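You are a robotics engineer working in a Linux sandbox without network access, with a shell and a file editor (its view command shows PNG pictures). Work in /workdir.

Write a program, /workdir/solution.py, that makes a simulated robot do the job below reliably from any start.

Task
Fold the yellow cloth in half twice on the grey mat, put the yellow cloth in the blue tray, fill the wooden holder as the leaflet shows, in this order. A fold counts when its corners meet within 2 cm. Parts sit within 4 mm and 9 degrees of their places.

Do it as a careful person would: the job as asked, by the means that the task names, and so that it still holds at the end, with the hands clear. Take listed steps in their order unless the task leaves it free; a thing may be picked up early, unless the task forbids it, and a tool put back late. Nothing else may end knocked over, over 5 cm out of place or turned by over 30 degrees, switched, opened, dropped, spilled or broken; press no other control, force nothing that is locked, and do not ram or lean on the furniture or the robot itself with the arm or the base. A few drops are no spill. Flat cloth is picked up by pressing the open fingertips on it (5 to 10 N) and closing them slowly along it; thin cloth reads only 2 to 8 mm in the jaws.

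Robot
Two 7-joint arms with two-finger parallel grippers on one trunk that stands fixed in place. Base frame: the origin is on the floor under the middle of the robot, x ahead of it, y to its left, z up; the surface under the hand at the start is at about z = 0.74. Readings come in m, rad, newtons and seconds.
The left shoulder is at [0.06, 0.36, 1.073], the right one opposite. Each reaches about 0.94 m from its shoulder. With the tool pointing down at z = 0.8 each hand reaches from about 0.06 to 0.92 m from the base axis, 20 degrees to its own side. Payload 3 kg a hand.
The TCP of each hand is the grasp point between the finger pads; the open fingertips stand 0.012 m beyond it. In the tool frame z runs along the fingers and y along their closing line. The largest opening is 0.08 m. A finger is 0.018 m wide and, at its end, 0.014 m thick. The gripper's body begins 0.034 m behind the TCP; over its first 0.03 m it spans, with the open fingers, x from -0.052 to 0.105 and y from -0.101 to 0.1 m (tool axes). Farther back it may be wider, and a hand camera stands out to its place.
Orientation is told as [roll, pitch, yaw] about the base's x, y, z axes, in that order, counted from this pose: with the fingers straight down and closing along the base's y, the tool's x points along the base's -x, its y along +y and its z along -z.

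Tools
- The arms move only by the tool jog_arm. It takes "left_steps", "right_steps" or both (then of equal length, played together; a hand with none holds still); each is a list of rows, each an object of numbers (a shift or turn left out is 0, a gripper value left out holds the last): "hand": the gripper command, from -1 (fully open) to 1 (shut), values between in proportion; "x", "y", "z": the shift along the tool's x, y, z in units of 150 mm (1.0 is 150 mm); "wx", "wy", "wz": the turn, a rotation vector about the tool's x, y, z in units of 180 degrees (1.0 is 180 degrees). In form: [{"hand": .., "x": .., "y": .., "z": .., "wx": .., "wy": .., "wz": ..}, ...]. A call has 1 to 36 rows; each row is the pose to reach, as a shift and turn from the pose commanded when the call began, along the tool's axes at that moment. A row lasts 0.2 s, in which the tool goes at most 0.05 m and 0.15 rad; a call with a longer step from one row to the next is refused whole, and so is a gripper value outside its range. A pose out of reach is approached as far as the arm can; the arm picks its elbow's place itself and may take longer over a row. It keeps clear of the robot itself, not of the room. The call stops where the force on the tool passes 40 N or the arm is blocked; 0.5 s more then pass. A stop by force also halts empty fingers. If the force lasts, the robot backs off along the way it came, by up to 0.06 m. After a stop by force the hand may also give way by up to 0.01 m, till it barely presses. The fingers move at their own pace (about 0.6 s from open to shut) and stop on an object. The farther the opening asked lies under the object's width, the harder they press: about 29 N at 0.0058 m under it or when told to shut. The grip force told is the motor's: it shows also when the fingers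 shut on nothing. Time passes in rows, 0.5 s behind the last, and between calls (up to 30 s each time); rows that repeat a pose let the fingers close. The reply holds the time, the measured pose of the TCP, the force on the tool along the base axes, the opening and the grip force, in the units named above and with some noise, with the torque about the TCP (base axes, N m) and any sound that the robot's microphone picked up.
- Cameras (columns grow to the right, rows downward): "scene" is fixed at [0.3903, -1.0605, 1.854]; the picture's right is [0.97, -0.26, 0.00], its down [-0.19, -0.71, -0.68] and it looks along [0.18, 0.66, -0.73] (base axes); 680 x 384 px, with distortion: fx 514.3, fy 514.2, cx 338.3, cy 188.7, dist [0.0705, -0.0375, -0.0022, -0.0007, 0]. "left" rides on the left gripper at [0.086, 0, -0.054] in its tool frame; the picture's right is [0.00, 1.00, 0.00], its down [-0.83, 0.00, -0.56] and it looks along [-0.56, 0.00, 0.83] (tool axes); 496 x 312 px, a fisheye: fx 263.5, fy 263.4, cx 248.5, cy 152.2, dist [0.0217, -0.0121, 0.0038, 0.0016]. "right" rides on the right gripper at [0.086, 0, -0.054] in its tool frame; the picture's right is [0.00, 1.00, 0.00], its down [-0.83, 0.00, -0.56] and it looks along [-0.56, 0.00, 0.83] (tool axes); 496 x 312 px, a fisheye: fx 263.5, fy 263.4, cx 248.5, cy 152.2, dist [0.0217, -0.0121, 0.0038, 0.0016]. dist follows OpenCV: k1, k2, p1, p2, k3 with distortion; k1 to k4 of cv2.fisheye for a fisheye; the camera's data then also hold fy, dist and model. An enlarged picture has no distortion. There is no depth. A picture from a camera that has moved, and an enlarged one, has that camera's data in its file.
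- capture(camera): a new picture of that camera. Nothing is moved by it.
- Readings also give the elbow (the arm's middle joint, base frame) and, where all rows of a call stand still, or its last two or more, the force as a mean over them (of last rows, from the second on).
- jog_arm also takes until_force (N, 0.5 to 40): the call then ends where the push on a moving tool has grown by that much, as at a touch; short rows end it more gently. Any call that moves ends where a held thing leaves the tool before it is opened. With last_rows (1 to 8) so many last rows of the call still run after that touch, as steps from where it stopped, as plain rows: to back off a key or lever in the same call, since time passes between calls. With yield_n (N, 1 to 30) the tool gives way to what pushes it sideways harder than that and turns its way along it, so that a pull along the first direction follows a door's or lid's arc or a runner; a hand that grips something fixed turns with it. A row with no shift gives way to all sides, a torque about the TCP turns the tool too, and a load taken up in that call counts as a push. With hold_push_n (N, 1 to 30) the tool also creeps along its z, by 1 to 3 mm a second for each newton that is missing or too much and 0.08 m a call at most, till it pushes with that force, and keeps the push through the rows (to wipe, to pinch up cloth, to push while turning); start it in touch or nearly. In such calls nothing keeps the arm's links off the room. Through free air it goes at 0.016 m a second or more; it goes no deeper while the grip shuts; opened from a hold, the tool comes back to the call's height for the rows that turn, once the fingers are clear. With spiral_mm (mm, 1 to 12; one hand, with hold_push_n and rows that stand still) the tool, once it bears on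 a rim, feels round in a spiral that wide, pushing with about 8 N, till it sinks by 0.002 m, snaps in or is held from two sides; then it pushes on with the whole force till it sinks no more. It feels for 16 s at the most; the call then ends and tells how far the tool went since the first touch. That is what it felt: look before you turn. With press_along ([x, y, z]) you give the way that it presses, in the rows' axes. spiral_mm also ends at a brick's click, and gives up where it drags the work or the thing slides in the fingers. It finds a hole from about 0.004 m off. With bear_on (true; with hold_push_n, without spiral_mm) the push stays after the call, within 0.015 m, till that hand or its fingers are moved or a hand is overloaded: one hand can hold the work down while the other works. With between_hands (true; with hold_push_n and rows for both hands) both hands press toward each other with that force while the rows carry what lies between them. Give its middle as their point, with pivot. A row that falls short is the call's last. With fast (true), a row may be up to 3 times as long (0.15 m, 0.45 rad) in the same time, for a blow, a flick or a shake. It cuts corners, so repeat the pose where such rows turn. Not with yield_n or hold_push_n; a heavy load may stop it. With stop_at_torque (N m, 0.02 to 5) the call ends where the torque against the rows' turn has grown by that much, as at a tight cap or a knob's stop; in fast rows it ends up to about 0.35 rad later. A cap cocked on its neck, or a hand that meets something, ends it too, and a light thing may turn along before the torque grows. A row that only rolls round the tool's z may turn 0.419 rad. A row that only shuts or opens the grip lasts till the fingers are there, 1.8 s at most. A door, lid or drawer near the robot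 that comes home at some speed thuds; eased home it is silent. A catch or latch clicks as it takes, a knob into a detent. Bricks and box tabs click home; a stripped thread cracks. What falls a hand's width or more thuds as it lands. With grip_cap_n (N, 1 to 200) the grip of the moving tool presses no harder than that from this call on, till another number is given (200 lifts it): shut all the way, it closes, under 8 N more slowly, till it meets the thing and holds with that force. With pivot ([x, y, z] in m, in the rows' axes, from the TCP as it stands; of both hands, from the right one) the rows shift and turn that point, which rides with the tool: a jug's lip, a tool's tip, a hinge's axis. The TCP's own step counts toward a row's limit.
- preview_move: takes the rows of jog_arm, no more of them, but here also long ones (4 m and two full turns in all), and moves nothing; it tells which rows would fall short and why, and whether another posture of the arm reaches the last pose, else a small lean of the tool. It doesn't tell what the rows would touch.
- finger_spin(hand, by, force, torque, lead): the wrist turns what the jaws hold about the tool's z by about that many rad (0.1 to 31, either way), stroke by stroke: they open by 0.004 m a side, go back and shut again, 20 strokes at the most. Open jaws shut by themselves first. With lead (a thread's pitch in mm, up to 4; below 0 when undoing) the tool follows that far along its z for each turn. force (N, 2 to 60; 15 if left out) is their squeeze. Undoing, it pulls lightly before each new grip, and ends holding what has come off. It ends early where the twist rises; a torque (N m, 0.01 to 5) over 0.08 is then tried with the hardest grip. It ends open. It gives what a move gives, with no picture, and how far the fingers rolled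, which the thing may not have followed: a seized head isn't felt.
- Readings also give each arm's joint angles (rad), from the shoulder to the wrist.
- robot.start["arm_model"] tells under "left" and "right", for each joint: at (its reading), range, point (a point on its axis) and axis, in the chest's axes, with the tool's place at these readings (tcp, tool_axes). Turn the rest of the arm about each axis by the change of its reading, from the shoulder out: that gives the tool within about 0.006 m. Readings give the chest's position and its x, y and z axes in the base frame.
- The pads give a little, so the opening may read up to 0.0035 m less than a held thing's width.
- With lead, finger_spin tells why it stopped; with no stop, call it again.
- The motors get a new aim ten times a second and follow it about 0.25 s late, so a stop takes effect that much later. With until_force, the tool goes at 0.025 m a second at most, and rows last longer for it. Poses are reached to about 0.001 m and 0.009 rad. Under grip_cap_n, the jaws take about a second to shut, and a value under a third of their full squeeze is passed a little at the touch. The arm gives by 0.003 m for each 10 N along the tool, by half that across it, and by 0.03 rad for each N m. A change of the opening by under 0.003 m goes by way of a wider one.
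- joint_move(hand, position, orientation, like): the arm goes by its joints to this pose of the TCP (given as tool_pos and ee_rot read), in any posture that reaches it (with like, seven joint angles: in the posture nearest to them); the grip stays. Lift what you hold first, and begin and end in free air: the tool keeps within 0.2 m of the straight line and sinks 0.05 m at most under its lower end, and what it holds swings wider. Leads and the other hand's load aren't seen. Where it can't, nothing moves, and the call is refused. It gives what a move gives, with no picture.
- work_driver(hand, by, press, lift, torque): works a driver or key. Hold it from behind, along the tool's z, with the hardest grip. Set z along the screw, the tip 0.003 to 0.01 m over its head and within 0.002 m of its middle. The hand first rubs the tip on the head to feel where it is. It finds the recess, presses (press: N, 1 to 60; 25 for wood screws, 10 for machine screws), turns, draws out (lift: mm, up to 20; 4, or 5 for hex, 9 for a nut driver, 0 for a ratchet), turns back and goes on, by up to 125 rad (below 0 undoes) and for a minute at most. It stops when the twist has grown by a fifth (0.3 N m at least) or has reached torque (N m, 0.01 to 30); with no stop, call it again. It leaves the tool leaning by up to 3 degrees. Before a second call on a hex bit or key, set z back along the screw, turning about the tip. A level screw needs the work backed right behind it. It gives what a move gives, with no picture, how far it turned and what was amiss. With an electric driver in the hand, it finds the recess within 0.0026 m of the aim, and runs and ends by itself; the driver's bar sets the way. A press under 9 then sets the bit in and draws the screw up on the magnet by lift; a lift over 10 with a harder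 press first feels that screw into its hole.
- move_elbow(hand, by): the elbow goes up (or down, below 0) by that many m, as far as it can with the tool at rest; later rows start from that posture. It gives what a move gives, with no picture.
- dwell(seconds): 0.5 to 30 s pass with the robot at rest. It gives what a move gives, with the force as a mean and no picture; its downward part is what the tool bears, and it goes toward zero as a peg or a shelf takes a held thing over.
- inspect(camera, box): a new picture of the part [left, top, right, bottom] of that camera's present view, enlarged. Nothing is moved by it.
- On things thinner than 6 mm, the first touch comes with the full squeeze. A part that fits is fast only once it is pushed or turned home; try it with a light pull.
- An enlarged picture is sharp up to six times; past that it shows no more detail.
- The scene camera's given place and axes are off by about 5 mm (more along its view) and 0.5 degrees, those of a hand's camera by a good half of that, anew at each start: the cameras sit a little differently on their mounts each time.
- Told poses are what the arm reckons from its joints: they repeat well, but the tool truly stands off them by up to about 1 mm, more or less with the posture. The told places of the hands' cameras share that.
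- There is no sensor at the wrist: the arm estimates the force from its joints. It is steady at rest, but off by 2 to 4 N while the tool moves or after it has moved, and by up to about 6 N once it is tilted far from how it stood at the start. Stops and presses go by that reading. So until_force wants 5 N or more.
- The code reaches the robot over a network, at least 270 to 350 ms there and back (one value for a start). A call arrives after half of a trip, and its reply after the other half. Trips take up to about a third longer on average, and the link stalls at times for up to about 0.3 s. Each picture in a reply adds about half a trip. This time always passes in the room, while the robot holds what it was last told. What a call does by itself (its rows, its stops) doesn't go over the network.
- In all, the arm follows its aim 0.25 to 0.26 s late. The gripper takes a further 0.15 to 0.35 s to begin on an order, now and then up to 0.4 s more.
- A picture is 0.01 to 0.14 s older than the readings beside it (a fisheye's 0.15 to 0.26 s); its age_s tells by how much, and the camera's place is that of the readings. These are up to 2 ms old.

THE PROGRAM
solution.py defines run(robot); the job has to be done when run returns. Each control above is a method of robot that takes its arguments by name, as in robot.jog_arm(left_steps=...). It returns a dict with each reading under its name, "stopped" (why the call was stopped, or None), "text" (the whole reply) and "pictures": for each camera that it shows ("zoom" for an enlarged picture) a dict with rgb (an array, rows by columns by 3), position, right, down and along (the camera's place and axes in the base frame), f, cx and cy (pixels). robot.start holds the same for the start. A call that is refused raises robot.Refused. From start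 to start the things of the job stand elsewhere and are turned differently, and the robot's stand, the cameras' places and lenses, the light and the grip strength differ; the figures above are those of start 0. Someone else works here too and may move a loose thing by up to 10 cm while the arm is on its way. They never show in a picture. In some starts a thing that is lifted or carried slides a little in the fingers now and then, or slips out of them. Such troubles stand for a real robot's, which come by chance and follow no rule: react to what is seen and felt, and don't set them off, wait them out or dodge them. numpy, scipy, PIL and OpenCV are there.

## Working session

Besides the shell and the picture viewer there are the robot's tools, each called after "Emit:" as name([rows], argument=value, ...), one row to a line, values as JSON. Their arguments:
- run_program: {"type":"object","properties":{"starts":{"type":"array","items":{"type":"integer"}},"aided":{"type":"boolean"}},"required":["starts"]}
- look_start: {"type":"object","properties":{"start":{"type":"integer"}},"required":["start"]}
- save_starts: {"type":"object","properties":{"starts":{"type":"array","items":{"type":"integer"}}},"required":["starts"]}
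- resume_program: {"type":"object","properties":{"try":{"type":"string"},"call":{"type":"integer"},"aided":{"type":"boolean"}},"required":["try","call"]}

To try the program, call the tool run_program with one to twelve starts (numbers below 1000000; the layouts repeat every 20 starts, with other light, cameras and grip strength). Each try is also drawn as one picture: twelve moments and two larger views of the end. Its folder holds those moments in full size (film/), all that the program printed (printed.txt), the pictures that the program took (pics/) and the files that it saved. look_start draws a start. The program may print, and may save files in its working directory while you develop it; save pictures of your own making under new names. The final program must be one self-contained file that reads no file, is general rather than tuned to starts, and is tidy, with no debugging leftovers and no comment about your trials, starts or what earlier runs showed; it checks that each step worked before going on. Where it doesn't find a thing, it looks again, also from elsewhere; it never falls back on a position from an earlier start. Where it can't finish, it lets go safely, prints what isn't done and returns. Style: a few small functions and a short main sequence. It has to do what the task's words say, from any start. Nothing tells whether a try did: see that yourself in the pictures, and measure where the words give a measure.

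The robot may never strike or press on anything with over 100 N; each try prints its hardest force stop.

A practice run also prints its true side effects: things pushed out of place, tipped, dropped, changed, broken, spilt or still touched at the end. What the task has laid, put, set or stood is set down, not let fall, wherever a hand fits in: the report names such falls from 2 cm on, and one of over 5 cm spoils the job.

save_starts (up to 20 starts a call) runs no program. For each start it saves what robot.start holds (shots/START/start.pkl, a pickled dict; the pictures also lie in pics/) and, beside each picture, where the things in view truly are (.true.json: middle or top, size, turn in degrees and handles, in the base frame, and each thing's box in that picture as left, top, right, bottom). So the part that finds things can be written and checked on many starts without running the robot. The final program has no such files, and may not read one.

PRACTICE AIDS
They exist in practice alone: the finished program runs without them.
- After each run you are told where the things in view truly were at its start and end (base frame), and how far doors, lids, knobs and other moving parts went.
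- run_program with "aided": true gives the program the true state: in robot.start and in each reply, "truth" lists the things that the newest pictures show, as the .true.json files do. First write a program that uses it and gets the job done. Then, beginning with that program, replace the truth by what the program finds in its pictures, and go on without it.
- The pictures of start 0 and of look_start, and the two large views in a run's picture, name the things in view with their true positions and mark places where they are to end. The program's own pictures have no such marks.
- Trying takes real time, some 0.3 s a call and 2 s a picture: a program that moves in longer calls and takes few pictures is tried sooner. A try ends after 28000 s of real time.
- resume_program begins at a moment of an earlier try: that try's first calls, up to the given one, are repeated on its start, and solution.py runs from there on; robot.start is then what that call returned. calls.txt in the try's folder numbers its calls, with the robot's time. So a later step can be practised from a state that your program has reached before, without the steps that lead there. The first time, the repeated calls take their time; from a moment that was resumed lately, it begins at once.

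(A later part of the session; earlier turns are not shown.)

```bash
cd /workdir && cat src/c_cell.py src/f_main.py src/dbg.py src/../x1.py build.sh; ls src; cat tv.py lg.sh
```

```text
# ---------------------------------------------------------------- the robot and its surroundings

class Cell:
    """The robot, its last readings and what is known of the things before it."""

    def __init__(self, robot):
        self.robot, self.now = robot, robot.dwell(seconds=0.5)
        self.opening = {hand: self.now[hand + "_width"] for hand in HANDS}
        self.mounts = {hand: self.measure_mount(hand) for hand in HANDS}
        self.parts = make_parts()
        self.holder = make_box("wooden holder", "wood", 0.11, 0.19, 360)
        self.tray = make_box("blue tray", "blue", 0.213, 0.213, 90)
        self.leaflet = make_leaflet()
        self.things = self.parts + [self.holder, self.tray, self.leaflet]
        self.front = self.right_end = self.lane = None
        self.cloth, self.folds, self.history = np.zeros((0, 2)), 0, []

    def pose(self, hand):
        axes = Rotation.from_euler("xyz", self.now[hand + "_ee_rot"]).as_matrix() @ FINGERS_DOWN
        return hand_pose(hand, np.array(self.now[hand + "_tool_pos"]), axes, self.opening[hand])

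    def width(self, hand):
        return self.now[hand + "_width"]

    def measure_mount(self, hand):
        picture, pose = self.robot.capture(camera=hand)["pictures"][hand], self.pose(hand)
        tool = tool_axes(pose)
        told = (picture["position"] - pose[:3]) @ tool, np.array([picture[k] for k in ("right", "down", "along")]) @ tool
        return [*told, np.zeros(3)]

    def look(self, hand):
        view = View(self.robot.capture(camera=hand)["pictures"][hand], self.width(hand), self.mounts[hand])
        keep(self, hand, view)  #dbg
        return view

    def move(self, paths, step=0.04, **options):
        """Takes one hand or both through their poses. Tells whether they got to the last one."""
        tracks = rows_along({hand: [self.pose(hand), *path] for hand, path in paths.items()}, step)
        while len(next(iter(tracks.values()))):
            count = min(int(np.argmax(np.append(abs(track[:36, 3] - track[0, 3]) > 150, True))) for track in tracks.values())
            goal = {hand: track[count - 1] for hand, track in tracks.items()}
            self.now = self.robot.jog_arm(**{hand + "_steps": self.rows(hand, track[:count])
                                             for hand, track in tracks.items()}, **options)
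            tracks = {hand: track[count:] for hand, track in tracks.items()}
            if self.now["stopped"]:
                if "as was asked" not in self.now["stopped"]: log(self, "STOP", self.now["stopped"])  #dbg
                return False
            if not options and not self.is_at(goal, 0.004):
                log(self, "LAG", [np.round(p - self.pose(h), 3)[:6].tolist() for h, p in goal.items()], [l for l in self.now["text"].split("\n") if "row" in l or "short" in l], goal, [self.now[h + "_joint angles"] for h in goal])  #dbg
                self.now = self.robot.dwell(seconds=0.5)
                if not self.is_at(goal, 0.012):
                    log(self, "SHORT", [np.round(p - self.pose(h), 3)[:6].tolist() for h, p in goal.items()])  #dbg
                    return False
        return True

    def is_at(self, goal, slack):
        return all(norm((self.pose(hand) - pose)[:6] * vec(1, 1, 1, [0.002] * 3)) < slack for hand, pose in goal.items())

    def rows(self, hand, track):
        start, rows = self.pose(hand), []
        axes = tool_axes(start)
        for pose in track:
            turn = Rotation.from_matrix(axes.T @ tool_axes(pose)).as_rotvec() / np.pi
            values = vec((pose - start)[:3] @ axes / 0.15, turn, np.clip(1 - pose[6] / 0.04, -1, 1))
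            rows.append(dict(zip(("x", "y", "z", "wx", "wy", "wz", "hand"), values.tolist())))
        self.opening[hand] = track[-1, 6]
        return rows

    def unwind(self, *hands):
        """Untwists an arm that is up in free air, if it has wound itself up."""
        for hand in hands:
            joints = self.now[hand + "_joint angles"]
            if abs(joints[2]) > 1.7 or abs(joints[4]) > 1.8:
                log(self, "UNWIND", hand, joints)  #dbg
                self.now = self.robot.joint_move(hand=hand, position=self.now[hand + "_tool_pos"], orientation=self.now[hand + "_ee_rot"],
                                                 like=[0, 0, 0, joints[3], 0, abs(joints[5]), joints[4] + joints[6]])
                log(self, "UNWOUND", self.now[hand + "_joint angles"])  #dbg

    def must_move(self, paths, step=0.04):
        if not self.move(paths, step):
            raise Trouble("a hand did not get to where it was sent")

    def obstacles(self, *but):
        return np.vstack([placed(thing.bulk, thing.place) for thing in self.things
                          if thing.place is not None and thing not in but] + [np.zeros((1, 3))])

    def route(self, hand, goal, height, load=None):
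        """Up, across and down to a pose, at the first height from the given one on at which the way is free."""
        start, points = self.pose(hand), self.obstacles(load and load[0])
        if load:
            points = np.vstack([points, np.c_[self.cloth, np.full(len(self.cloth), MAT + 0.05)]])
        for z in np.append(np.arange(max(height, goal[2]), 1.08, 0.02), max(1.08, goal[2])):
            ends = [stretched(hand, moved(start, z=max(z, start[2]))), moved(goal, z=z)]
            if all(clearance(pose, points, load and load[1]) > 0.01 for pose in np.linspace(*ends, 16)[1:]):
                break
        return ends + [goal]

    def go(self, hand, goal, height=MAT + 0.14, load=None):
        self.must_move({hand: self.route(hand, goal, height, load)})


def rows_along(paths, step):
    """Cuts paths of equal length into rows that the arms can do, all hands in time with each other."""
    tracks = {hand: [] for hand in paths}
    for leg in range(1, len(next(iter(paths.values())))):
        changes = [path[leg] - path[leg - 1] for path in paths.values()]
        count = max(max(norm(c[:3]) / step, norm(c[3:6]) / 7, abs(c[6]) / max(2 * step, 0.005)) for c in changes)
        for hand, path in paths.items():
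            tracks[hand].extend(np.linspace(path[leg - 1], path[leg], int(np.ceil(count - 0.01).clip(1)) + 1)[1:])
    return {hand: np.array(track) for hand, track in tracks.items()}


def clearance(pose, points, load=None):
    """The least distance from the gripper, and from what it carries (points in tool axes), to the given points."""
    half = pose[6] / 2
    boxes = [((-0.010, half, -0.010), (0.010, half + 0.015, TIPS)), ((-0.012, half, -0.034), (0.012, half + 0.027, -0.010)),
             ((-0.034, 0, -0.2), (0.034, 0.101, -0.034)), ((-0.052, 0, -0.2), (0.105, 0.05, -0.034))]
    if load is not None:
        boxes.append((load.min(0), load.max(0)))
    local = (points[norm(points[:, :2] - pose[:2]) < 0.25] - pose[:3]) @ tool_axes(pose)
    local[:, 1] = abs(local[:, 1])
    return min(norm(local - local.clip(low, high)).min(initial=0.1) for low, high in boxes)


def lowest_point(pose):
    """The height of the lowest corner of the gripper's body."""
    return pose[2] + (grid([-0.052, 0.105], [-0.1, 0.1], [-0.034]) @ tool_axes(pose)[2]).min()


def stretched(hand, pose, least=0.0):
    """The pose, with as much lean away from the shoulder, or toward it, as the arm needs to get there."""
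    outward = unit(pose[:2] - shoulder(hand)[:2]) * np.sign(arm_length(hand, pose) - 0.5)
    trials = [pose + vec(0, 0, 0, 0, outward * lean, 0) for lean in range(0, 23, 2)]
    least = 0.33 if pose[2] > 0.9 else least
    return next((trial for trial in trials if least < arm_length(hand, trial) < 0.706), trials[-1])


def travel(cell, goals, height):
    """Takes hands to poses in free air and untwists the arms, also on the way if need be. Tells whether they got there."""
    for _ in range(2):
        arrived = cell.move({hand: cell.route(hand, stretched(hand, goal), height) for hand, goal in goals.items()})
        cell.unwind(*goals)
        if arrived:
            break
    return arrived


def park(cell, *hands):
    if not travel(cell, {hand: vec(0.42, 0.48 * SIDE[hand], 1.05, 0, 0, 0, 0.08) for hand in hands}, 1.05):
        raise Trouble("a hand did not get out of the way")


def high_views(cell, x, left_y, right_y):
    """A picture of the mat by each hand, from high up."""
    travel(cell, {hand: vec(x, y, 1.1, 0, -15, 0, 0.08) for hand, y in zip(HANDS, (left_y, right_y))}, 1.1)
    return [cell.look(hand) for hand in HANDS]


def survey_views(cell, shift=0.0):
    x = min(cell.front + 0.18, 0.67) + shift / 2
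    return high_views(cell, x, 0.4 + shift, -0.1 + shift) + high_views(cell, x, 0.12 + shift, -0.42 + shift)


def mat_edge(views, axis, span, other):
    """Where along x (axis 0) or y (axis 1) the picture steps from dark up to the grey of the mat."""
    marks = np.arange(*span, 0.002)
    points = grid(marks, np.linspace(*other, 60), [MAT])[:, [axis, 1 - axis, 2]].reshape(len(marks), 60, 3)
    total = weight = 0
    for view in views:
        light, clear = view.at("light", points), view.at("clear", points)
        shown = clear[4:] * clear[:-4]
        total += (shown * np.tanh(3 * (light[4:] - light[:-4])) * view.at("grey", points[4:])).sum(1)
        weight += shown.sum(1)
    steps = total / (weight + 10)
    return marks[np.flatnonzero(steps > 0.7 * steps.max()).max() + 1]


def find(cell, thing, views, middle=None, span=(0.13, 0.13), least=0.28):
    """Looks for a thing around its last place, standing or lying, and notes where it is."""
    middle = thing.place[:2] if middle is None else middle
    place, mark = search(views, thing, middle, span)
    if thing in cell.parts and mark < (0.65 if thing.period else 0.4):
        for spin in (0, 90) if thing.period else [0]:
            lying, lying_mark = search(views, thing, middle, span, 90, spin)
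            if lying_mark - 0.08 > mark:
                place, mark = lying, lying_mark - 0.08
    seen(cell, thing, place, mark)  #dbg
    if mark >= least:
        thing.place = place
    return mark >= least


def survey(cell):
    """Measures the cameras' offsets, the mat's edges and where everything stands."""
    views = high_views(cell, 0.52, 0.3, -0.1)
    for hand, view in zip(HANDS, views):
        cell.mounts[hand][2] = mount_offset(view)
        view.eye += view.tool @ cell.mounts[hand][2]
    cell.front = mat_edge(views, 0, (0.3, 0.72), (-0.3, 0.55))
    views = survey_views(cell)
    cell.right_end = mat_edge(views, 1, (-0.8, -0.3), (cell.front + 0.02, cell.front + 0.25))
    log(cell, "edges", cell.front, cell.right_end, [cell.mounts[hand][2] for hand in HANDS])  #dbg
    find_all(cell, cell.things, views)
    cell.cloth = cloth_outline(cell, views)
    return True


def find_all(cell, things, views=None):
    """Searches the whole mat for these things, and again from elsewhere for those that don't show."""
    regions = {cell.tray: ((0.27, 0.35), (0.3, 0.35)), cell.leaflet: ((0.5, -0.25), (0.16, 0.3))}
    for shift in (0.0, 0.07, -0.07):
        views = views if views and not shift else survey_views(cell, shift)
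        missing = []
        for thing in things:
            middle, span = regions.get(thing, ((0.22, -0.2), (0.22, 0.45)))
            if not find(cell, thing, views, vec(middle) + (cell.front, 0), span):
                missing.append(thing)
        if not missing:
            return
        things = missing
    raise Trouble(f"the {things[0].name} is nowhere to be seen")


def notice_changes(cell, view, *but):
    """Follows loose things that should show in a picture at their places and don't."""
    for thing in cell.parts + [cell.holder, cell.tray]:
        if thing not in but and not thing.seated and view.at("clear", placed(thing.bulk, thing.place)).mean() > 0.7:
            if likeness([view], thing, thing.place[None], 0.006)[0] < 0.25:
                find(cell, thing, [view], least=0.45)


def look_at(cell, hand, spot, yaw, z=MAT + 0.145):
    """A picture of a spot from close above, from about the side that the yaw gives."""
    points = cell.obstacles()
    trials = [(abs(turn) + 400 * back + 600 * up, wrap(yaw + turn, easy_yaw(hand, spot)), back, up)
              for turn in range(-180, 180, 20) for back in (0, 0.04, 0.08, 0.14) for up in (0, 0.05, 0.15)]
    for _, yaw, back, up in sorted(trials):
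        pose = stretched(hand, vec(spot - 0.01 * way(yaw) - back * unit(spot - shoulder(hand)[:2]), z + up, yaw, 0, 0, 0.08))
        if within_reach(hand, pose) and clearance(pose, points) > 0.02:
            cell.go(hand, pose)
            return cell.look(hand)
    raise Trouble("there is no place to look from")


# ---------------------------------------------------------------- the job

def lift_off(cell, hand):
    """Opens a hand a little and raises it."""
    pose = moved(cell.pose(hand), opening=min(cell.width(hand) + 0.014, 0.08))
    cell.move({hand: [pose] * 3 + [stretched(hand, moved(pose, z=max(pose[2], MAT + 0.16)))]}, 0.03)


def free_hands(cell):
    """Sets down whatever is held, opens the hands and lifts them clear."""
    for hand in HANDS:
        if hand not in shut_hands(cell) or cell.width(hand) < 0.0008:
            lift_off(cell, hand)
    if any(cell.width(hand) < 0.007 for hand in shut_hands(cell)):
        with suppress(Trouble, cell.robot.Refused):
            lay_out(cell)
    for hand in shut_hands(cell):
        cell.move({hand: [moved(cell.pose(hand), (max(0, cell.front + 0.15 - cell.pose(hand)[0]), 0))]}, 0.01, until_force=8)
        cell.move({hand: [moved(cell.pose(hand), z=MAT + 0.03)]}, 0.01, until_force=6)
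        lift_off(cell, hand)


def persist(cell, tries, failure, step, *args):
    """Repeats a step till it reports success."""
    for _ in range(tries):
        try:
            if step(cell, *args):
                return
        except (Trouble, cell.robot.Refused) as trouble:
            print("Trying again:", trouble)
            log(cell, "TROUBLE", trouble)  #dbg
            free_hands(cell)
    raise Trouble(failure)


def run(robot):
    cell = Cell(robot)
    try:
        persist(cell, 2, "the things of the job were not found", survey)
        persist(cell, 14, "there is no room to fold the cloth; the holder is not filled", clear_lane)
        persist(cell, 3, "the table's edge was not found; cloth and holder are left", feel_edge)
        persist(cell, 24, "the cloth does not lie folded in the tray; the holder is not filled", work_cloth)
        fill_holder(cell)
    except (Trouble, robot.Refused) as trouble:
        print("Not done:", trouble)
        free_hands(cell)
    with suppress(Trouble, robot.Refused):
        park(cell, *HANDS)
import pickle, time
np.set_printoptions(precision=4, suppress=True, linewidth=250)
_T = {}; _N = [0]
def truth(cell, name):
    for t in cell.now.get("truth", []): _T[t["name"]] = t
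    return {k: v for k, v in _T.get(name, {}).items() if k not in ("name", "box", "size")}
def log(cell, *a):
    with open("log.txt", "a") as f: print(f"[{cell.now['t']:.0f} v{_N[0]-1}]", *a, file=f)
def seen(cell, thing, place, mark):
    t = truth(cell, thing.name)
    log(cell, "seen", thing.name, place[:6], round(float(mark), 2), "err", np.round((place[:2] - t["centre"][:2]) * 1e3, 1) if t else "")
def keep(cell, hand, view):
    with open("views.pkl", "ab") as f: pickle.dump((view.lens, view.opening, cell.mounts[hand], cell.now["t"], cell.now.get("truth")), f)
    _N[0] += 1
VAR = {}
def cloth_truth(cell):
    t = truth(cell, "yellow cloth")
    if "own_corners" not in t: return ""
    c = np.array(t["own_corners"]); o = np.round((c - (0, 0, MAT)) * 1e3).astype(int)
    d = np.sort([norm(c[i] - c[j]) * 1e3 for i in range(4) for j in range(i)]).round()
    return f"| {' '.join('%d,%d,%d' % tuple(p) for p in o)} top {(t['top_z'] - MAT) * 1e3:.0f} open {t['lies_open']} d {d[0]:.0f} {d[1]:.0f} {d[5]:.0f}"
_P = []
def peek(cell, centre=None, size=0.2, label=""):
    if "scene" not in _T: _T["scene"] = cell.robot.capture(camera="scene")["pictures"]["scene"]
    s = _T["scene"]; c = vec(truth(cell, "yellow cloth")["centre"] if centre is None else centre)
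    l = np.array([s[k] for k in ("right", "down", "along")]) @ (c - s["position"]); u, v, h = s["cx"] + s["f"] * l[0] / l[2], s["cy"] + s["f"] * l[1] / l[2], s["f"] * size / l[2]
    im = cell.robot.inspect(camera="scene", box=[int(u - h), int(v - h * .8), int(u + h), int(v + h * .8)])["pictures"]["zoom"]["rgb"]
    show(im, label)
def show(im, label=""):
    h, w = im.shape[:2]; k = min(w, int(h * 1.25)); im = cv2.resize(np.ascontiguousarray(im[:, (w - k) // 2:(w + k) // 2, ::-1]), (300, 240), interpolation=cv2.INTER_AREA)
    cv2.putText(im, label, (2, 14), 0, .5, (0, 0, 255), 1); _P.append(im); p = _P + [im * 0] * (-len(_P) % 4)
    cv2.imwrite("peek.png", np.vstack([np.hstack(p[i:i + 4]) for i in range(0, len(p), 4)]))
def top(cell, hand="left", label="top"):
    v = cell.look(hand); t = truth(cell, "yellow cloth"); m = vec(t["centre"]); h = max(.11, abs(np.array(t["own_corners"]) - m)[:, :2].max() + .02)
    show(cv2.remap(v.lens["rgb"], v.pixels(grid(m[0] + np.linspace(h, -h, 240), m[1] + np.linspace(h, -h, 300) * 1.25, [MAT + .004]).reshape(240, 300, 3)).astype(np.float32), None, 1), label)
    return v

def run(robot):
    if "resumed" in globals():
        cell = resumed(robot); cell.front = VAR["front"]; cell.lane = VAR["lane"]; cell.folds = VAR.get("folds", 0)
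    else:
        VAR.update(flip=int(abs(robot.start["pictures"]["left"]["rgb"].astype(int).sum())) % 2, steps=14)
        cell = Cell(robot); log(cell, "VAR", VAR)
        survey(cell); persist(cell, 14, "lane", clear_lane); feel_edge(cell)
    try: persist(cell, VAR["steps"], "cloth", work_cloth)
    except Trouble as t: print("Not done")
#!/bin/bash
# build.sh [final | extra-file]  : joins src/[a-f]_*.py into solution.py
cd /workdir
if [ "$1" = final ]; then cat src/[a-f]_*.py | grep -v '#dbg$' > solution.py
else cat src/[a-f]_*.py src/dbg.py $1 > solution.py; fi
python3 -c "import ast;ast.parse(open('solution.py').read())"
a_base.py
b_view.py
c_cell.py
d_parts.py
dbg.py
e1.py
e2.py
e3.py
e4.py
e5.py
e6.py
e7.py
e8.py
e_cloth.py
f_main.py
xlib.py
"""tv.py cols half run/start:idx,... : rectified top views with the true corners numbered"""
from lv import *
ims=[];lab=[]; h=float(sys.argv[2]); N=int(1600/max(6,int(sys.argv[1])))
for a in sys.argv[3:]:
    run,idx=a.split(':'); run=run.replace('/','_start')
    for i,v in load(run,[int(k) for k in idx.split(',')]).items():
        t=v.T.get('yellow cloth'); m=np.array(t['centre']); s=np.linspace(h,-h,N)
        P=v.pixels(grid(m[0]+s,m[1]+s,[MAT+.002]).reshape(N,N,3)).astype(np.float32); im=cv2.remap(bgr(v),P,None,1); im=np.uint8(((im/np.percentile(im,99))**1.8*240).clip(0,255))
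        for k,p in enumerate(v.pixels(np.array(t['own_corners']))):
            r,c=np.unravel_index(norm(P-p).argmin(),(N,N)); cv2.circle(im,(int(c),int(r)),2,(255,0,255),-1); cv2.putText(im,str(k),(int(c)+3,int(r)),0,.4,(255,0,255))
        ims.append(im); lab.append(f'{run[-4:]} v{i}')
cv2.imwrite('v/a.png',mont(ims,int(sys.argv[1]),1,lab))
#!/bin/bash
# lg.sh run starts... : cloth part of the log
r=$1; shift
for s in "$@"; do echo "== $s"; grep -v "seen\|label\|plan \|gripped\|in hand\|set down\|edges\|over rim\|lowered\|SEATED" runs/${r}_start$s/log.txt | sed 's/np.int64//g;s/np.float64//g' | sed -E 's/([0-9]\.[0-9]{4})[0-9]+/\1/g' | cut -c1-${W:-170}; done
```

```bash
cd /workdir && cat src/d_parts.py
```

```text
# ---------------------------------------------------------------- the parts

HOLDER_TOP = MAT + 0.028
POCKET_FLOOR = MAT + 0.006
LABEL_ARC = 150


def label_direction(part, view):
    """The bearing in which a standing part's label faces, and by how much the picture leaves that open."""
    tone, low, high = part.label
    angles = np.arange(0, 360, 2)
    ring = np.c_[part.place[:2] + way(angles) * part.radius, np.full(len(angles), MAT)]
    points = ring[:, None] + np.linspace((0, 0, low), (0, 0, high), 7)
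    shown = ramp((unit(view.eye[:2] - ring[:, :2]) * way(angles)).sum(1), 0.25, 0.5) * view.at("clear", points).mean(1)
    evidence = shown * (2 * view.at(tone, points).mean(1) - 1) * (1 if tone == "green" else -1)
    marks = (abs(wrap(angles[:, None] - angles)) <= LABEL_ARC / 2) @ evidence
    likely = angles[marks > marks.max() - 0.9]
    middle = bearing(way(likely).sum(0))
    return middle, abs(wrap(likely - middle)).max()


def locate(cell, part, read_label):
    """Looks at a loose part from close by. The yaw of a labelled one is then 0 when its label faces the robot."""
    yaw = 0
    for attempt in range(6):
        aim = part.place[:2]
        view = look_at(cell, "right", aim, yaw)
        notice_changes(cell, view, part)
        if not find(cell, part, [view]):
            find_all(cell, [part])
            park(cell, "left")
            yaw += 60
        elif norm(part.place[:2] - aim) < 0.03:
            if not (part.label and read_label) or part.place[4]:
                return
            facing, doubt = label_direction(part, view)
            aside = wrap(bearing(view.eye[:2] - part.place[:2]) - facing)
            part.place[3] = facing + 180
            log(cell, "label", wrap(part.place[3]), doubt, round(aside), "true", wrap(truth(cell, part.name).get("yaw", np.nan) + 90))  #dbg
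            if doubt <= 7 and (50 < abs(aside) < 118 or attempt > 2):
                return
            edges = wrap(facing + 180 + vec(80, -80), easy_yaw("right", aim))
            yaw = edges[np.argmin(abs(edges - easy_yaw("right", aim)))]
    raise Trouble(f"the {part.name} does not show clearly")


def grasp_pose(part, place, grasp, opening):
    """The right hand's pose on a part at a place; a grasp is (spin, pitch, height) on the part."""
    spin, pitch, height = grasp
    axes = Rotation.from_euler("ZYZ", place[3:6], degrees=True) * Rotation.from_euler("ZY", (spin, -pitch), degrees=True)
    position = placed(vec(0, 0, height - part.height / 2)[None], place)[0]
    return hand_pose("right", position, axes.as_matrix() @ FINGERS_DOWN, opening)


def held_width(part):
    return 2 * part.radius if part.place[4] else part.grip_width


def pick_pose(part, place, grasp):
    pose = grasp_pose(part, place, grasp, held_width(part) + 0.018)
    return moved(pose, up=max(0, MAT + 0.0165 - pose[2]))


def grasps_on(part):
    """Ways to take a part as it is. On a lying one the first three lean so that it can be stood up."""
    if not part.place[4]:
        return grid((0, 180) if part.period else range(0, 360, 15), (0, 12, -12, 24, -24), part.grips)
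    upright = [(spin, 90 - spin, share * part.height) for spin in (0, 180) for share in (0.15, 0.4, 0.6, 0.85)]
    return np.array([(0, 50, part.waist), (0, 40, part.waist), (180, -68, part.waist)] + upright) - (part.place[5], 0, 0)


def strain(pose, points):
    """What speaks against a pose of the right hand; infinite where it is out of reach or would touch something."""
    too_low = norm(pose[4:6]) > 70 or lowest_point(pose) < MAT + 0.003
    bent_back = pose[4:6] @ unit(pose[:2] - shoulder("right")[:2]) > 36
    if too_low or bent_back or not all(within_reach("right", moved(pose, up=up)) for up in (0, 0.06)):
        return np.inf
    room = clearance(pose, points)
    return np.inf if room < 0.003 else 0.02 / min(room, 0.015) + (abs(pose[3] - easy_yaw("right", pose)) / 140) ** 4


def plan_grasp(cell, part, goals, *but):
    """The best grasp with which the part can be taken and put at one of the goals, and that goal; or None."""
    points = cell.obstacles(part, *but)
    plans = []
    for grasp in grasps_on(part):
        cost = strain(pick_pose(part, part.place, grasp), points) + abs(grasp[1]) / 20 + 150 * abs(grasp[2] - 0.45 * part.height)
        if np.isfinite(cost):
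            plans += [(cost + strain(grasp_pose(part, goal, grasp, held_width(part) + 0.012), points) + extra, grasp, goal)
                      for goal, extra in goals if np.isfinite(extra)]
    for cost, grasp, goal in sorted(plans, key=lambda plan: plan[0])[:1]:
        if np.isfinite(cost):
            log(cell, "plan", part.name, round(cost, 2), grasp, goal, pick_pose(part, part.place, grasp), grasp_pose(part, goal, grasp, 0))  #dbg
            return grasp, goal
    return None


def pick(cell, part, grasp):
    """Takes hold of a part after a last look. Gives the part's frame in tool axes, or None if it got away."""
    planned, pose = part.place.copy(), pick_pose(part, part.place, grasp)
    cell.go("right", moved(pose, z=max(pose[2] + 0.05, part.place[2] * 2 - MAT + 0.03), opening=0.08))
    view = cell.look("right")
    notice_changes(cell, view, part)
    if planned[4]:
        still_there = likeness([view], part, planned[None], 0.004)[0] > 0.1
    else:
        still_there = find(cell, part, [view], least=0.3) and norm(part.place[:3] - planned[:3]) < 0.008
    if not still_there:
        return None
    part.place[3] = wrap(part.place[3], planned[3], part.period) if part.period else planned[3]
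    pose = pick_pose(part, part.place, grasp)
    if clearance(pose, cell.obstacles(part)) < 0.001:
        return None
    above = moved(pose, z=cell.pose("right")[2])
    cell.must_move({"right": [above] * 3})
    if cell.move({"right": [pose]}, 0.01, until_force=10):
        cell.move({"right": [pose]})
        cell.move({"right": [moved(pose, opening=part.grip_width - 0.012), moved(pose, opening=0), moved(pose, opening=0)]}, 0.004)
        log(cell, "gripped", cell.width("right"), cell.pose("right") - pose, truth(cell, part.name))  #dbg
        if cell.width("right") > 0.007:
            return frame(part.place, cell.pose("right"))
    cell.move({"right": [moved(cell.pose("right"), opening=pose[6])] * 3 + [above]})
    return None


def frame(place, pose):
    """The middle and axes, in tool axes, of a thing at a place that the jaws have centred between them."""
    tool = tool_axes(pose)
    return (place[:3] - pose[:3]) @ tool * (1, 0, 1), tool.T @ Rotation.from_euler("ZYZ", place[3:6], degrees=True).as_matrix()


def carrying_pose(hold, goal):
    """The right hand's pose that brings the held part to a place."""
    tool = Rotation.from_euler("ZYZ", goal[3:6], degrees=True).as_matrix() @ hold[1].T
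    return hand_pose("right", goal[:3] - tool @ hold[0], tool, 0)


def carry(cell, part, hold, goal):
    """Brings the held part to a little above a place. Gives a picture from there and the new hold, if it has slid."""
    pose = moved(carrying_pose(hold, goal), up=0.025 + (goal[2] - part.height / 2 > MAT + 0.001) * (HOLDER_TOP - POCKET_FLOOR))
    load = hold[0] + part.bulk @ hold[1].T
    load = part, np.vstack([load, load - 0.012 * tool_axes(pose)[2]])
    if cell.pose("right")[2] < MAT + 0.035:
        raised = moved(cell.pose("right"), up=0.16)
        cell.move({"right": [stretched("right", raised), stretched("right", vec(raised[:4], 0, 0, 0))]}, 0.03)
    cell.move({"right": cell.route("right", pose, pose[2], load)}, 0.03)
    part.place[:2] = cell.pose("right")[:2]
    if cell.width("right") < 0.006 or cell.now["stopped"]:
        raise Trouble(f"the {part.name} slipped")
    view = cell.look("right")
    return view, None if goal[4] else slid_hold(cell, view, part, hold)


def slid_hold(cell, view, part, hold):
    """The hold as the picture shows it, if the part has slid down or tipped between the pads; else None."""
    yaw = bearing(view.tool[:, 1]) - 90
    plane = Rotation.from_euler("z", yaw, degrees=True).as_matrix()
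    axes, pivot = plane.T @ view.tool @ hold[1], view.tcp - (0, 0, 0.006)
    arm = (view.tcp + view.tool @ hold[0] - pivot) @ plane

    def places(slides):
        middles = Rotation.from_euler("y", slides[:, 2:], degrees=True).apply(arm + slides[:, [0, 2, 1]] * (1, 0, -1))
        return np.c_[pivot + middles @ plane.T, slides[:, 2:] * (0, 1, 0) + (yaw, np.degrees(np.arcsin(axes[0, 2])), bearing(axes[:2, 0]))]

    def score(slides, gap):
        return likeness([view], part, places(slides), gap) - 15 * abs(slides[:, 0])

    slide, mark = best_fit(score, grid((-0.002, 0, 0.002), np.arange(0, 0.025, 0.002), range(-24, 25, 2)),
                           np.diag([0.001, 0.0015, 1.5]), 0.002, 0.0007)
    before = score(np.zeros((1, 3)), 0.001)[0]
    log(cell, "in hand", slide, round(before, 2), round(mark, 2), "width", cell.width("right"), "true", truth(cell, part.name).get("centre", np.nan) - places(np.zeros((1, 3)))[0, :3], truth(cell, part.name).get("tilt"))  #dbg
    view.cover(placed(part.bulk * 1.1, places(slide[None] * (mark > 0.33))[0]))
    if mark > max(0.33 if slide[1] > 0.008 else 0.5, 1.4 * before) and norm(slide / (0.0035, 0.005, 4)) > 1:
        return frame(places(slide[None])[0], hand_pose("right", view.tcp, view.tool, 0))
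    return None


def let_go(cell, part):
    pose = moved(cell.pose("right"), up=0.0005)
    loose = moved(pose, opening=max(cell.width("right"), part.grip_width) + 0.012)
    cell.opening["right"] = cell.width("right") - 0.004
    cell.move({"right": [loose] * 2}, 0.003)
    cell.must_move({"right": [moved(loose, z=MAT + 0.145)]}, 0.025)


def rim(x, y, *size):
    """Points on a circle or a rectangle, each with its way outward."""
    if len(size) == 1:
        ring = way(np.arange(0, 360, 15))
        return np.c_[(x, y) + ring * size, ring]
    sides = np.repeat(way(np.arange(0, 360, 90)), 6, 0)
    return np.c_[(x, y) + (sides + np.tile(np.linspace(-0.75, 0.75, 6), 4)[:, None] * sides[:, ::-1]) * size, sides]


def find_pockets(cell, view):
    """Sets the holder's place exactly, by the pockets that nothing hides. Tells whether they showed."""
    rims = np.vstack([rim(0, 0, 0.0545, 0.0945) * (1, 1, -1, -1)] + [rim(*part.pocket) for part in cell.parts if not part.seated])
    for part in cell.parts:
        if part.seated:
            view.cover(placed(part.bulk * 1.1, part.place))

    def score(places, gap):
        bright, dark = (placed(np.c_[rims[:, :2] + k * rims[:, 2:], np.full(len(rims), 0.014)], places) for k in (gap, -gap))
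        shown = view.at("clear", bright) * view.at("clear", dark)
        contrast = np.tanh(2 * (view.at("light", bright) - view.at("light", dark))) * view.at("wood", bright)
        return (shown * contrast).sum(1) / (shown.sum(1) + 10)

    near = np.arange(-0.012, 0.0121, 0.003)
    guesses = cell.holder.place + grid(near, near, [0], (-4, -2, 0, 2, 4), [0], [0])
    place, mark = best_fit(score, guesses, np.diag([0.002, 0.002, 0, 1.2, 0, 0])[[0, 1, 3]], 0.003, 0.0007)
    seen(cell, cell.holder, place, mark)  #dbg
    if mark > 0.35:
        cell.holder.place = place
        for part in cell.parts:
            if part.seated:
                part.place = pocket_place(cell, part)
    return mark > 0.35


def check_holder(cell):
    """Looks at the holder from above, and finds it anew if it has been moved."""
    for _ in range(3):
        view = look_at(cell, "right", cell.holder.place[:2] - (0.03, 0), 0, MAT + 0.17)
        if find_pockets(cell, view):
            return view
        if not find(cell, cell.holder, [view], least=0.4):
            find_all(cell, [cell.holder])
            park(cell, "left")
    raise Trouble("the holder's pockets do not show")


def pocket_place(cell, part, spin=0):
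    spot = placed(vec(part.pocket[:2], 0)[None], cell.holder.place)[0, :2]
    return vec(spot, POCKET_FLOOR + part.height / 2, cell.holder.place[3], 0, spin)


def insert(cell, part, hold, spin):
    """Lowers the held part into its pocket, feeling for it if it meets the rim, and lets go once it is down."""
    for _ in range(4):
        view, slid = carry(cell, part, hold, pocket_place(cell, part, spin))
        if slid:
            hold = slid
            break
        if not find_pockets(cell, view):
            find(cell, cell.holder, [view], least=0.3)
            continue
        seat = carrying_pose(hold, pocket_place(cell, part, spin))
        over_rim = moved(seat, up=HOLDER_TOP - POCKET_FLOOR + 0.004)
        cell.move({"right": [moved(over_rim, up=0.02)]})
        if cell.move({"right": [over_rim]}, 0.005, until_force=7):
            cell.move({"right": [over_rim]})
            log(cell, "over rim", cell.pose("right") - over_rim, truth(cell, part.name).get("centre", np.nan) - pocket_place(cell, part)[:3])  #dbg
            cell.move({"right": [moved(seat, up=-0.006)]}, 0.004, until_force=7)
        log(cell, "lowered", cell.pose("right") - seat, cell.now["right_ft_force"], truth(cell, part.name))  #dbg
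        if cell.pose("right")[2] > seat[2] + 0.005:
            cell.move({"right": [cell.pose("right")] * 3}, hold_push_n=7, spiral_mm=5,
                      press_along=(-tool_axes(seat)[2]).tolist())
            log(cell, "SPIRAL", cell.pose("right") - seat, cell.now["stopped"], cell.now["text"][-150:].replace("\n", " "), truth(cell, part.name))  #dbg
        if cell.pose("right")[2] < seat[2] + 0.012:
            return let_go(cell, part)
    set_down(cell, part, hold, vec(next(free_spots(cell, part)), MAT + part.height / 2, cell.holder.place[3], 0, spin))
    raise Trouble(f"the {part.name} did not go into its pocket")


def set_down(cell, part, hold, goal):
    """Stands the held part on the mat."""
    pose = carrying_pose(carry(cell, part, hold, goal)[1] or hold, goal)
    cell.move({"right": [moved(pose, up=0.022)]})
    cell.move({"right": [moved(pose, up=-0.008)]}, 0.004, until_force=6)
    log(cell, "set down", cell.pose("right") - pose, truth(cell, part.name))  #dbg
    part.place = goal.copy()
    let_go(cell, part)


def free_spots(cell, part, left_limit=0.1):
    """Good spots on the mat, the best first: right of the limit, in easy reach and with room around them."""
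    spots = grid(cell.front + np.arange(0.06, 0.33, 0.01), np.arange(cell.right_end + 0.06, 0.1, 0.01))
    room = cKDTree(np.vstack([cell.obstacles(part)[:, :2], cell.cloth])).query(spots)[0] - part.radius
    for other in cell.parts:
        if other.place[4] and other is not part:
            room = np.minimum(room, norm(spots - other.place[:2]) - 0.11)
    if len(cell.cloth) > 2:
        room -= [cv2.pointPolygonTest(np.float32(cell.cloth), tuple(spot), False) > 0 for spot in spots]
    inland = np.minimum(spots[:, 0] - cell.front, spots[:, 1] - cell.right_end)
    excess = np.maximum(spots[:, 1] + part.radius - left_limit, norm(spots - shoulder("right")[:2]) - 0.76).clip(0)
    marks = room.clip(max=0.06) + 0.2 * inland.clip(max=0.11) - 0.05 * norm(spots - part.place[:2]) - 9 * excess
    fair = marks.max() - 0.025
    while marks.max() > fair:
        best = spots[marks.argmax()]
        marks -= norm(spots - best) < 0.05
        yield best


def restand(cell, part, left_limit):
    """Stands a part on a free spot, turned about as it is to sit, or else lays it where it can be stood up."""
    period = 360 if part.label else part.period
    turns = {spin: abs(wrap(spin, 0, period)) / 40 if period and not part.place[4] else 0 for spin in range(0, 360, 30)}
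    choices = [[(vec(spot, MAT + part.height / 2, 0, 0, spin), cost) for spin, cost in turns.items()]
               for spot in free_spots(cell, part, 0.1 if part.place[4] else left_limit)]
    if part.place[4]:
        points = cell.obstacles(part)
        places = [vec(spot, part.place[2], yaw, part.place[4:]) for spot in free_spots(cell, part) for yaw in range(0, 360, 30)]
        choices.append([(place, 3 * strain(pick_pose(part, place, grasps_on(part)[0]), points)) for place in places])
    for goals in choices:
        plan = plan_grasp(cell, part, goals)
        if plan:
            hold = pick(cell, part, plan[0])
            if hold:
                set_down(cell, part, hold, plan[1])
            return True
    return False


def make_room(cell, part, goals=(), left_limit=0.1):
    """Moves a loose part that blocks this one's way to its goals, else the part itself, else a neighbour."""
    loose = sorted((other for other in cell.parts if not other.seated), key=lambda other: norm((other.place - part.place)[:2]))
    for other in [other for other in loose[1:] if goals and plan_grasp(cell, part, goals, other)] + loose[:3]:
        if other is not part:
            locate(cell, other, False)
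        if restand(cell, other, left_limit):
            return
    raise Trouble(f"the hand cannot get at the {part.name}")


def is_seated(cell, part):
    """Looks whether the part stands in its pocket."""
    part.place = pocket_place(cell, part)
    view = look_at(cell, "right", cell.holder.place[:2] - (0.03, 0), 0, MAT + 0.17)
    mark = likeness([view], part, part.place[None], 0.003)[0]
    log(cell, "SEATED", part.name, mark, truth(cell, part.name))  #dbg
    part.seated = mark > 0.15
    return part.seated


def seat_part(cell, part):
    """One go at bringing a part into its pocket, or at least to where that can be done. Tells whether it sits."""
    locate(cell, part, True)
    spins = [] if part.place[4] else [0] if part.label else range(0, 360, part.period or 30)
    goals = [(pocket_place(cell, part, spin), 0) for spin in spins]
    plan = plan_grasp(cell, part, goals)
    if plan is None:
        return make_room(cell, part, goals)
    hold = pick(cell, part, plan[0])
    if hold is None:
        return False
    insert(cell, part, hold, plan[1][5])
    return is_seated(cell, part)


def fill_holder(cell):
    park(cell, "left")
    check_holder(cell)
    for part in cell.parts:
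        persist(cell, 10, f"the {part.name} is not in the holder", seat_part, part)
```

```bash
cd /workdir && W=190 ./lg.sh 049 2361 | grep -v "pull\|drawn" | head -70; python3 tv.py 6 0.24 049/2361:12,17,18,19,22,27,32,33,38,39,40,45,46
```

```text
== 2361
[1 v-1] VAR {'flip': 0, 'steps': 14}
[86 v11] edge felt 0.4780 0.0021
[92 v12] LOOK [0.218 0.204] 0.0286 | 684,49,1 730,-3,1 573,-42,1 593,153,1 top 59 open 0.33 d 69 138 208
[92 v12] STEP spread
[108 v14] PINCH [0.0026, 0.0029] | 685,51,1 730,-3,1 587,-71,40 618,147,40 top 57 open 0.3 d 70 123 220
[129 v14] span 0.2314 | 611,190,70 652,-33,88 605,-70,336 620,219,337 top 351 open 0.1 d 227 255 372
[149 v17] LOOK [0.279 0.269] 0.0606 | 514,210,1 587,-10,5 755,-70,12 774,210,13 top 43 open 0.69 d 179 232 370
[149 v17] STEP sweep
[165 v17] swept 0.3 [-1.0, 1.2, 11.8]
[171 v18] LOOK [0.278 0.273] 0.0617 | 513,207,1 588,-17,1 757,-72,12 782,206,13 top 28 open 0.71 d 178 236 371
[171 v18] STEP sweep
[187 v18] swept 0.3 [1.3, -0.1, 10.1]
[188 v18] LAG [[-0.001, -0.0, 0.0, 0.0, 0.0, 0.0], [0.002, 0.001, 0.005, 0.001, -0.341, -0.073]] [] {'left': array([  0.5779,   0.287 ,   0.812 , -87.2043,  -0.1661,  -0.1228,   0.08  ]), 'r
[194 v19] LOOK [0.278 0.276] 0.0629 | 511,208,1 586,-18,2 757,-72,12 782,207,13 top 29 open 0.72 d 180 238 373
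[194 v19] STEP gather
[209 v19] PINCH [0.0026] | 514,184,1 582,-18,3 757,-72,12 781,208,13 top 51 open 0.65 d 183 213 353
[215 v19] span 0 | 561,134,332 543,34,286 662,94,123 649,115,142 top 421 open 0.16 d 31 112 236
[236 v21] UNWIND left [-1.552, -0.661, 1.792, 1.833, 0.695, 1.489, 0.028]
[240 v21] UNWOUND [0.246, 0.227, 0.244, 1.878, 0.07, 1.274, 0.466]
[240 v22] LOOK [0.273 0.167] 0.0375 | 732,167,1 666,34,1 575,105,7 517,154,1 top 37 open 0.41 d 76 116 215
[240 v22] STEP spread
[255 v24] PINCH [0.0026, 0.0042] | 729,163,1 664,33,1 554,98,18 550,157,38 top 61 open 0.37 d 62 129 187
[261 v24] span 0.125 | 657,146,74 596,-22,110 611,102,329 620,164,337 top 360 open 0.15 d 63 182 294
[286 v26] LAG [[-0.0, -0.006, 0.003, -0.392, 0.197, -0.629], [-0.002, 0.006, 0.003, 0.275, 0.264, 0.286]] [] {'left': array([  0.7247,   0.1477,   0.8089, -90.0117,  -0.0011,  -5.2139,   0.0
[292 v27] LOOK [0.277 0.206] 0.0441 | 537,153,1 531,-8,1 754,102,4 713,115,2 top 37 open 0.5 d 43 161 249
[292 v27] STEP sweep
[307 v27] swept 0.27 [0.7, 1.8, 8.6]
[313 v28] LOOK [0.265 0.241] 0.048 | 537,151,1 552,-33,1 743,95,3 710,113,2 top 24 open 0.55 d 38 177 230
[350 v32] LOOK [0.265 0.24 ] 0.0479 | 537,151,1 552,-33,1 743,95,3 710,113,2 top 24 open 0.55 d 38 177 230
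[350 v32] STEP sweep
[365 v32] swept 0.3 [-2.8, -1.3, 9.6]
[367 v32] LAG [[-0.001, 0.0, 0.0, 0.0, 0.018, -0.113], [0.001, 0.001, 0.005, 0.115, -0.084, 0.16]] [] {'left': array([  0.5807,   0.2235,   0.812 , -80.9016,  -0.0181,   0.1131,   0.08  ]), 
[373 v33] LOOK [0.274 0.242] 0.0501 | 536,154,1 531,-37,1 743,95,3 709,113,2 top 22 open 0.57 d 38 178 250
[373 v33] STEP spread
[388 v35] PINCH [0.0026, 0.0045] | 556,147,38 567,-31,43 741,96,3 707,114,2 top 61 open 0.5 d 38 159 219
[397 v35] span 0.2015 | 620,198,335 617,10,340 692,29,87 641,215,96 top 358 open 0.1 d 188 193 320
[421 v38] LOOK [0.243 0.228] 0.0481 | 722,202,3 686,28,6 596,71,1 536,220,1 top 26 open 0.55 d 100 161 244
[421 v38] STEP sweep
[438 v38] swept 0.3 [0.4, -1.3, 7.4]
[439 v38] LAG [[0.001, -0.001, 0.004, 0.0, 0.109, -0.12], [-0.0, -0.0, 0.001, 0.0, 0.0, 0.0]] [] {'left': array([  0.6073,   0.1951,   0.812 , -92.8192,  -0.0113,  -0.2289,   0.08  ]), 'righ
[445 v39] LOOK [0.244 0.221] 0.0469 | 720,198,3 679,25,4 594,67,1 537,214,1 top 28 open 0.54 d 95 158 236
[445 v39] STEP sweep
[461 v39] swept 0.3 [-0.1, -1.9, 9.4]
[463 v39] LAG [[-0.0, -0.0, 0.0, 0.057, 0.0, -0.0], [0.001, 0.001, 0.005, 0.058, -0.399, 0.122]] [] {'left': array([  0.6085,   0.3116,   0.812 , -90.9285,  -0.1164,  -0.1127,   0.08  ]), 'r
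[469 v40] LOOK [0.243 0.223] 0.047 | 719,199,3 679,26,4 593,68,1 537,217,1 top 28 open 0.55 d 96 159 238
[469 v40] STEP spread
[484 v42] PINCH [0.0026, 0.0035] | 712,198,3 676,26,4 597,61,3 585,206,10 top 58 open 0.43 d 86 127 202
[495 v42] span 0.1743 | 629,157,110 620,-37,114 620,19,294 605,177,312 top 353 open 0.13 d 160 189 292
[534 v45] LOOK [0.201 0.241] 0.0445 | 564,154,1 585,-26,1 728,26,5 701,174,2 top 41 open 0.5 d 138 150 231
[534 v45] STEP sweep
[550 v45] swept 0.3 [-2.5, 1.6, 11.0]
[556 v46] LOOK [0.197 0.301] 0.0484 | 563,153,1 611,-136,10 735,-33,3 632,64,2 top 36 open 0.54 d 113 141 293
```

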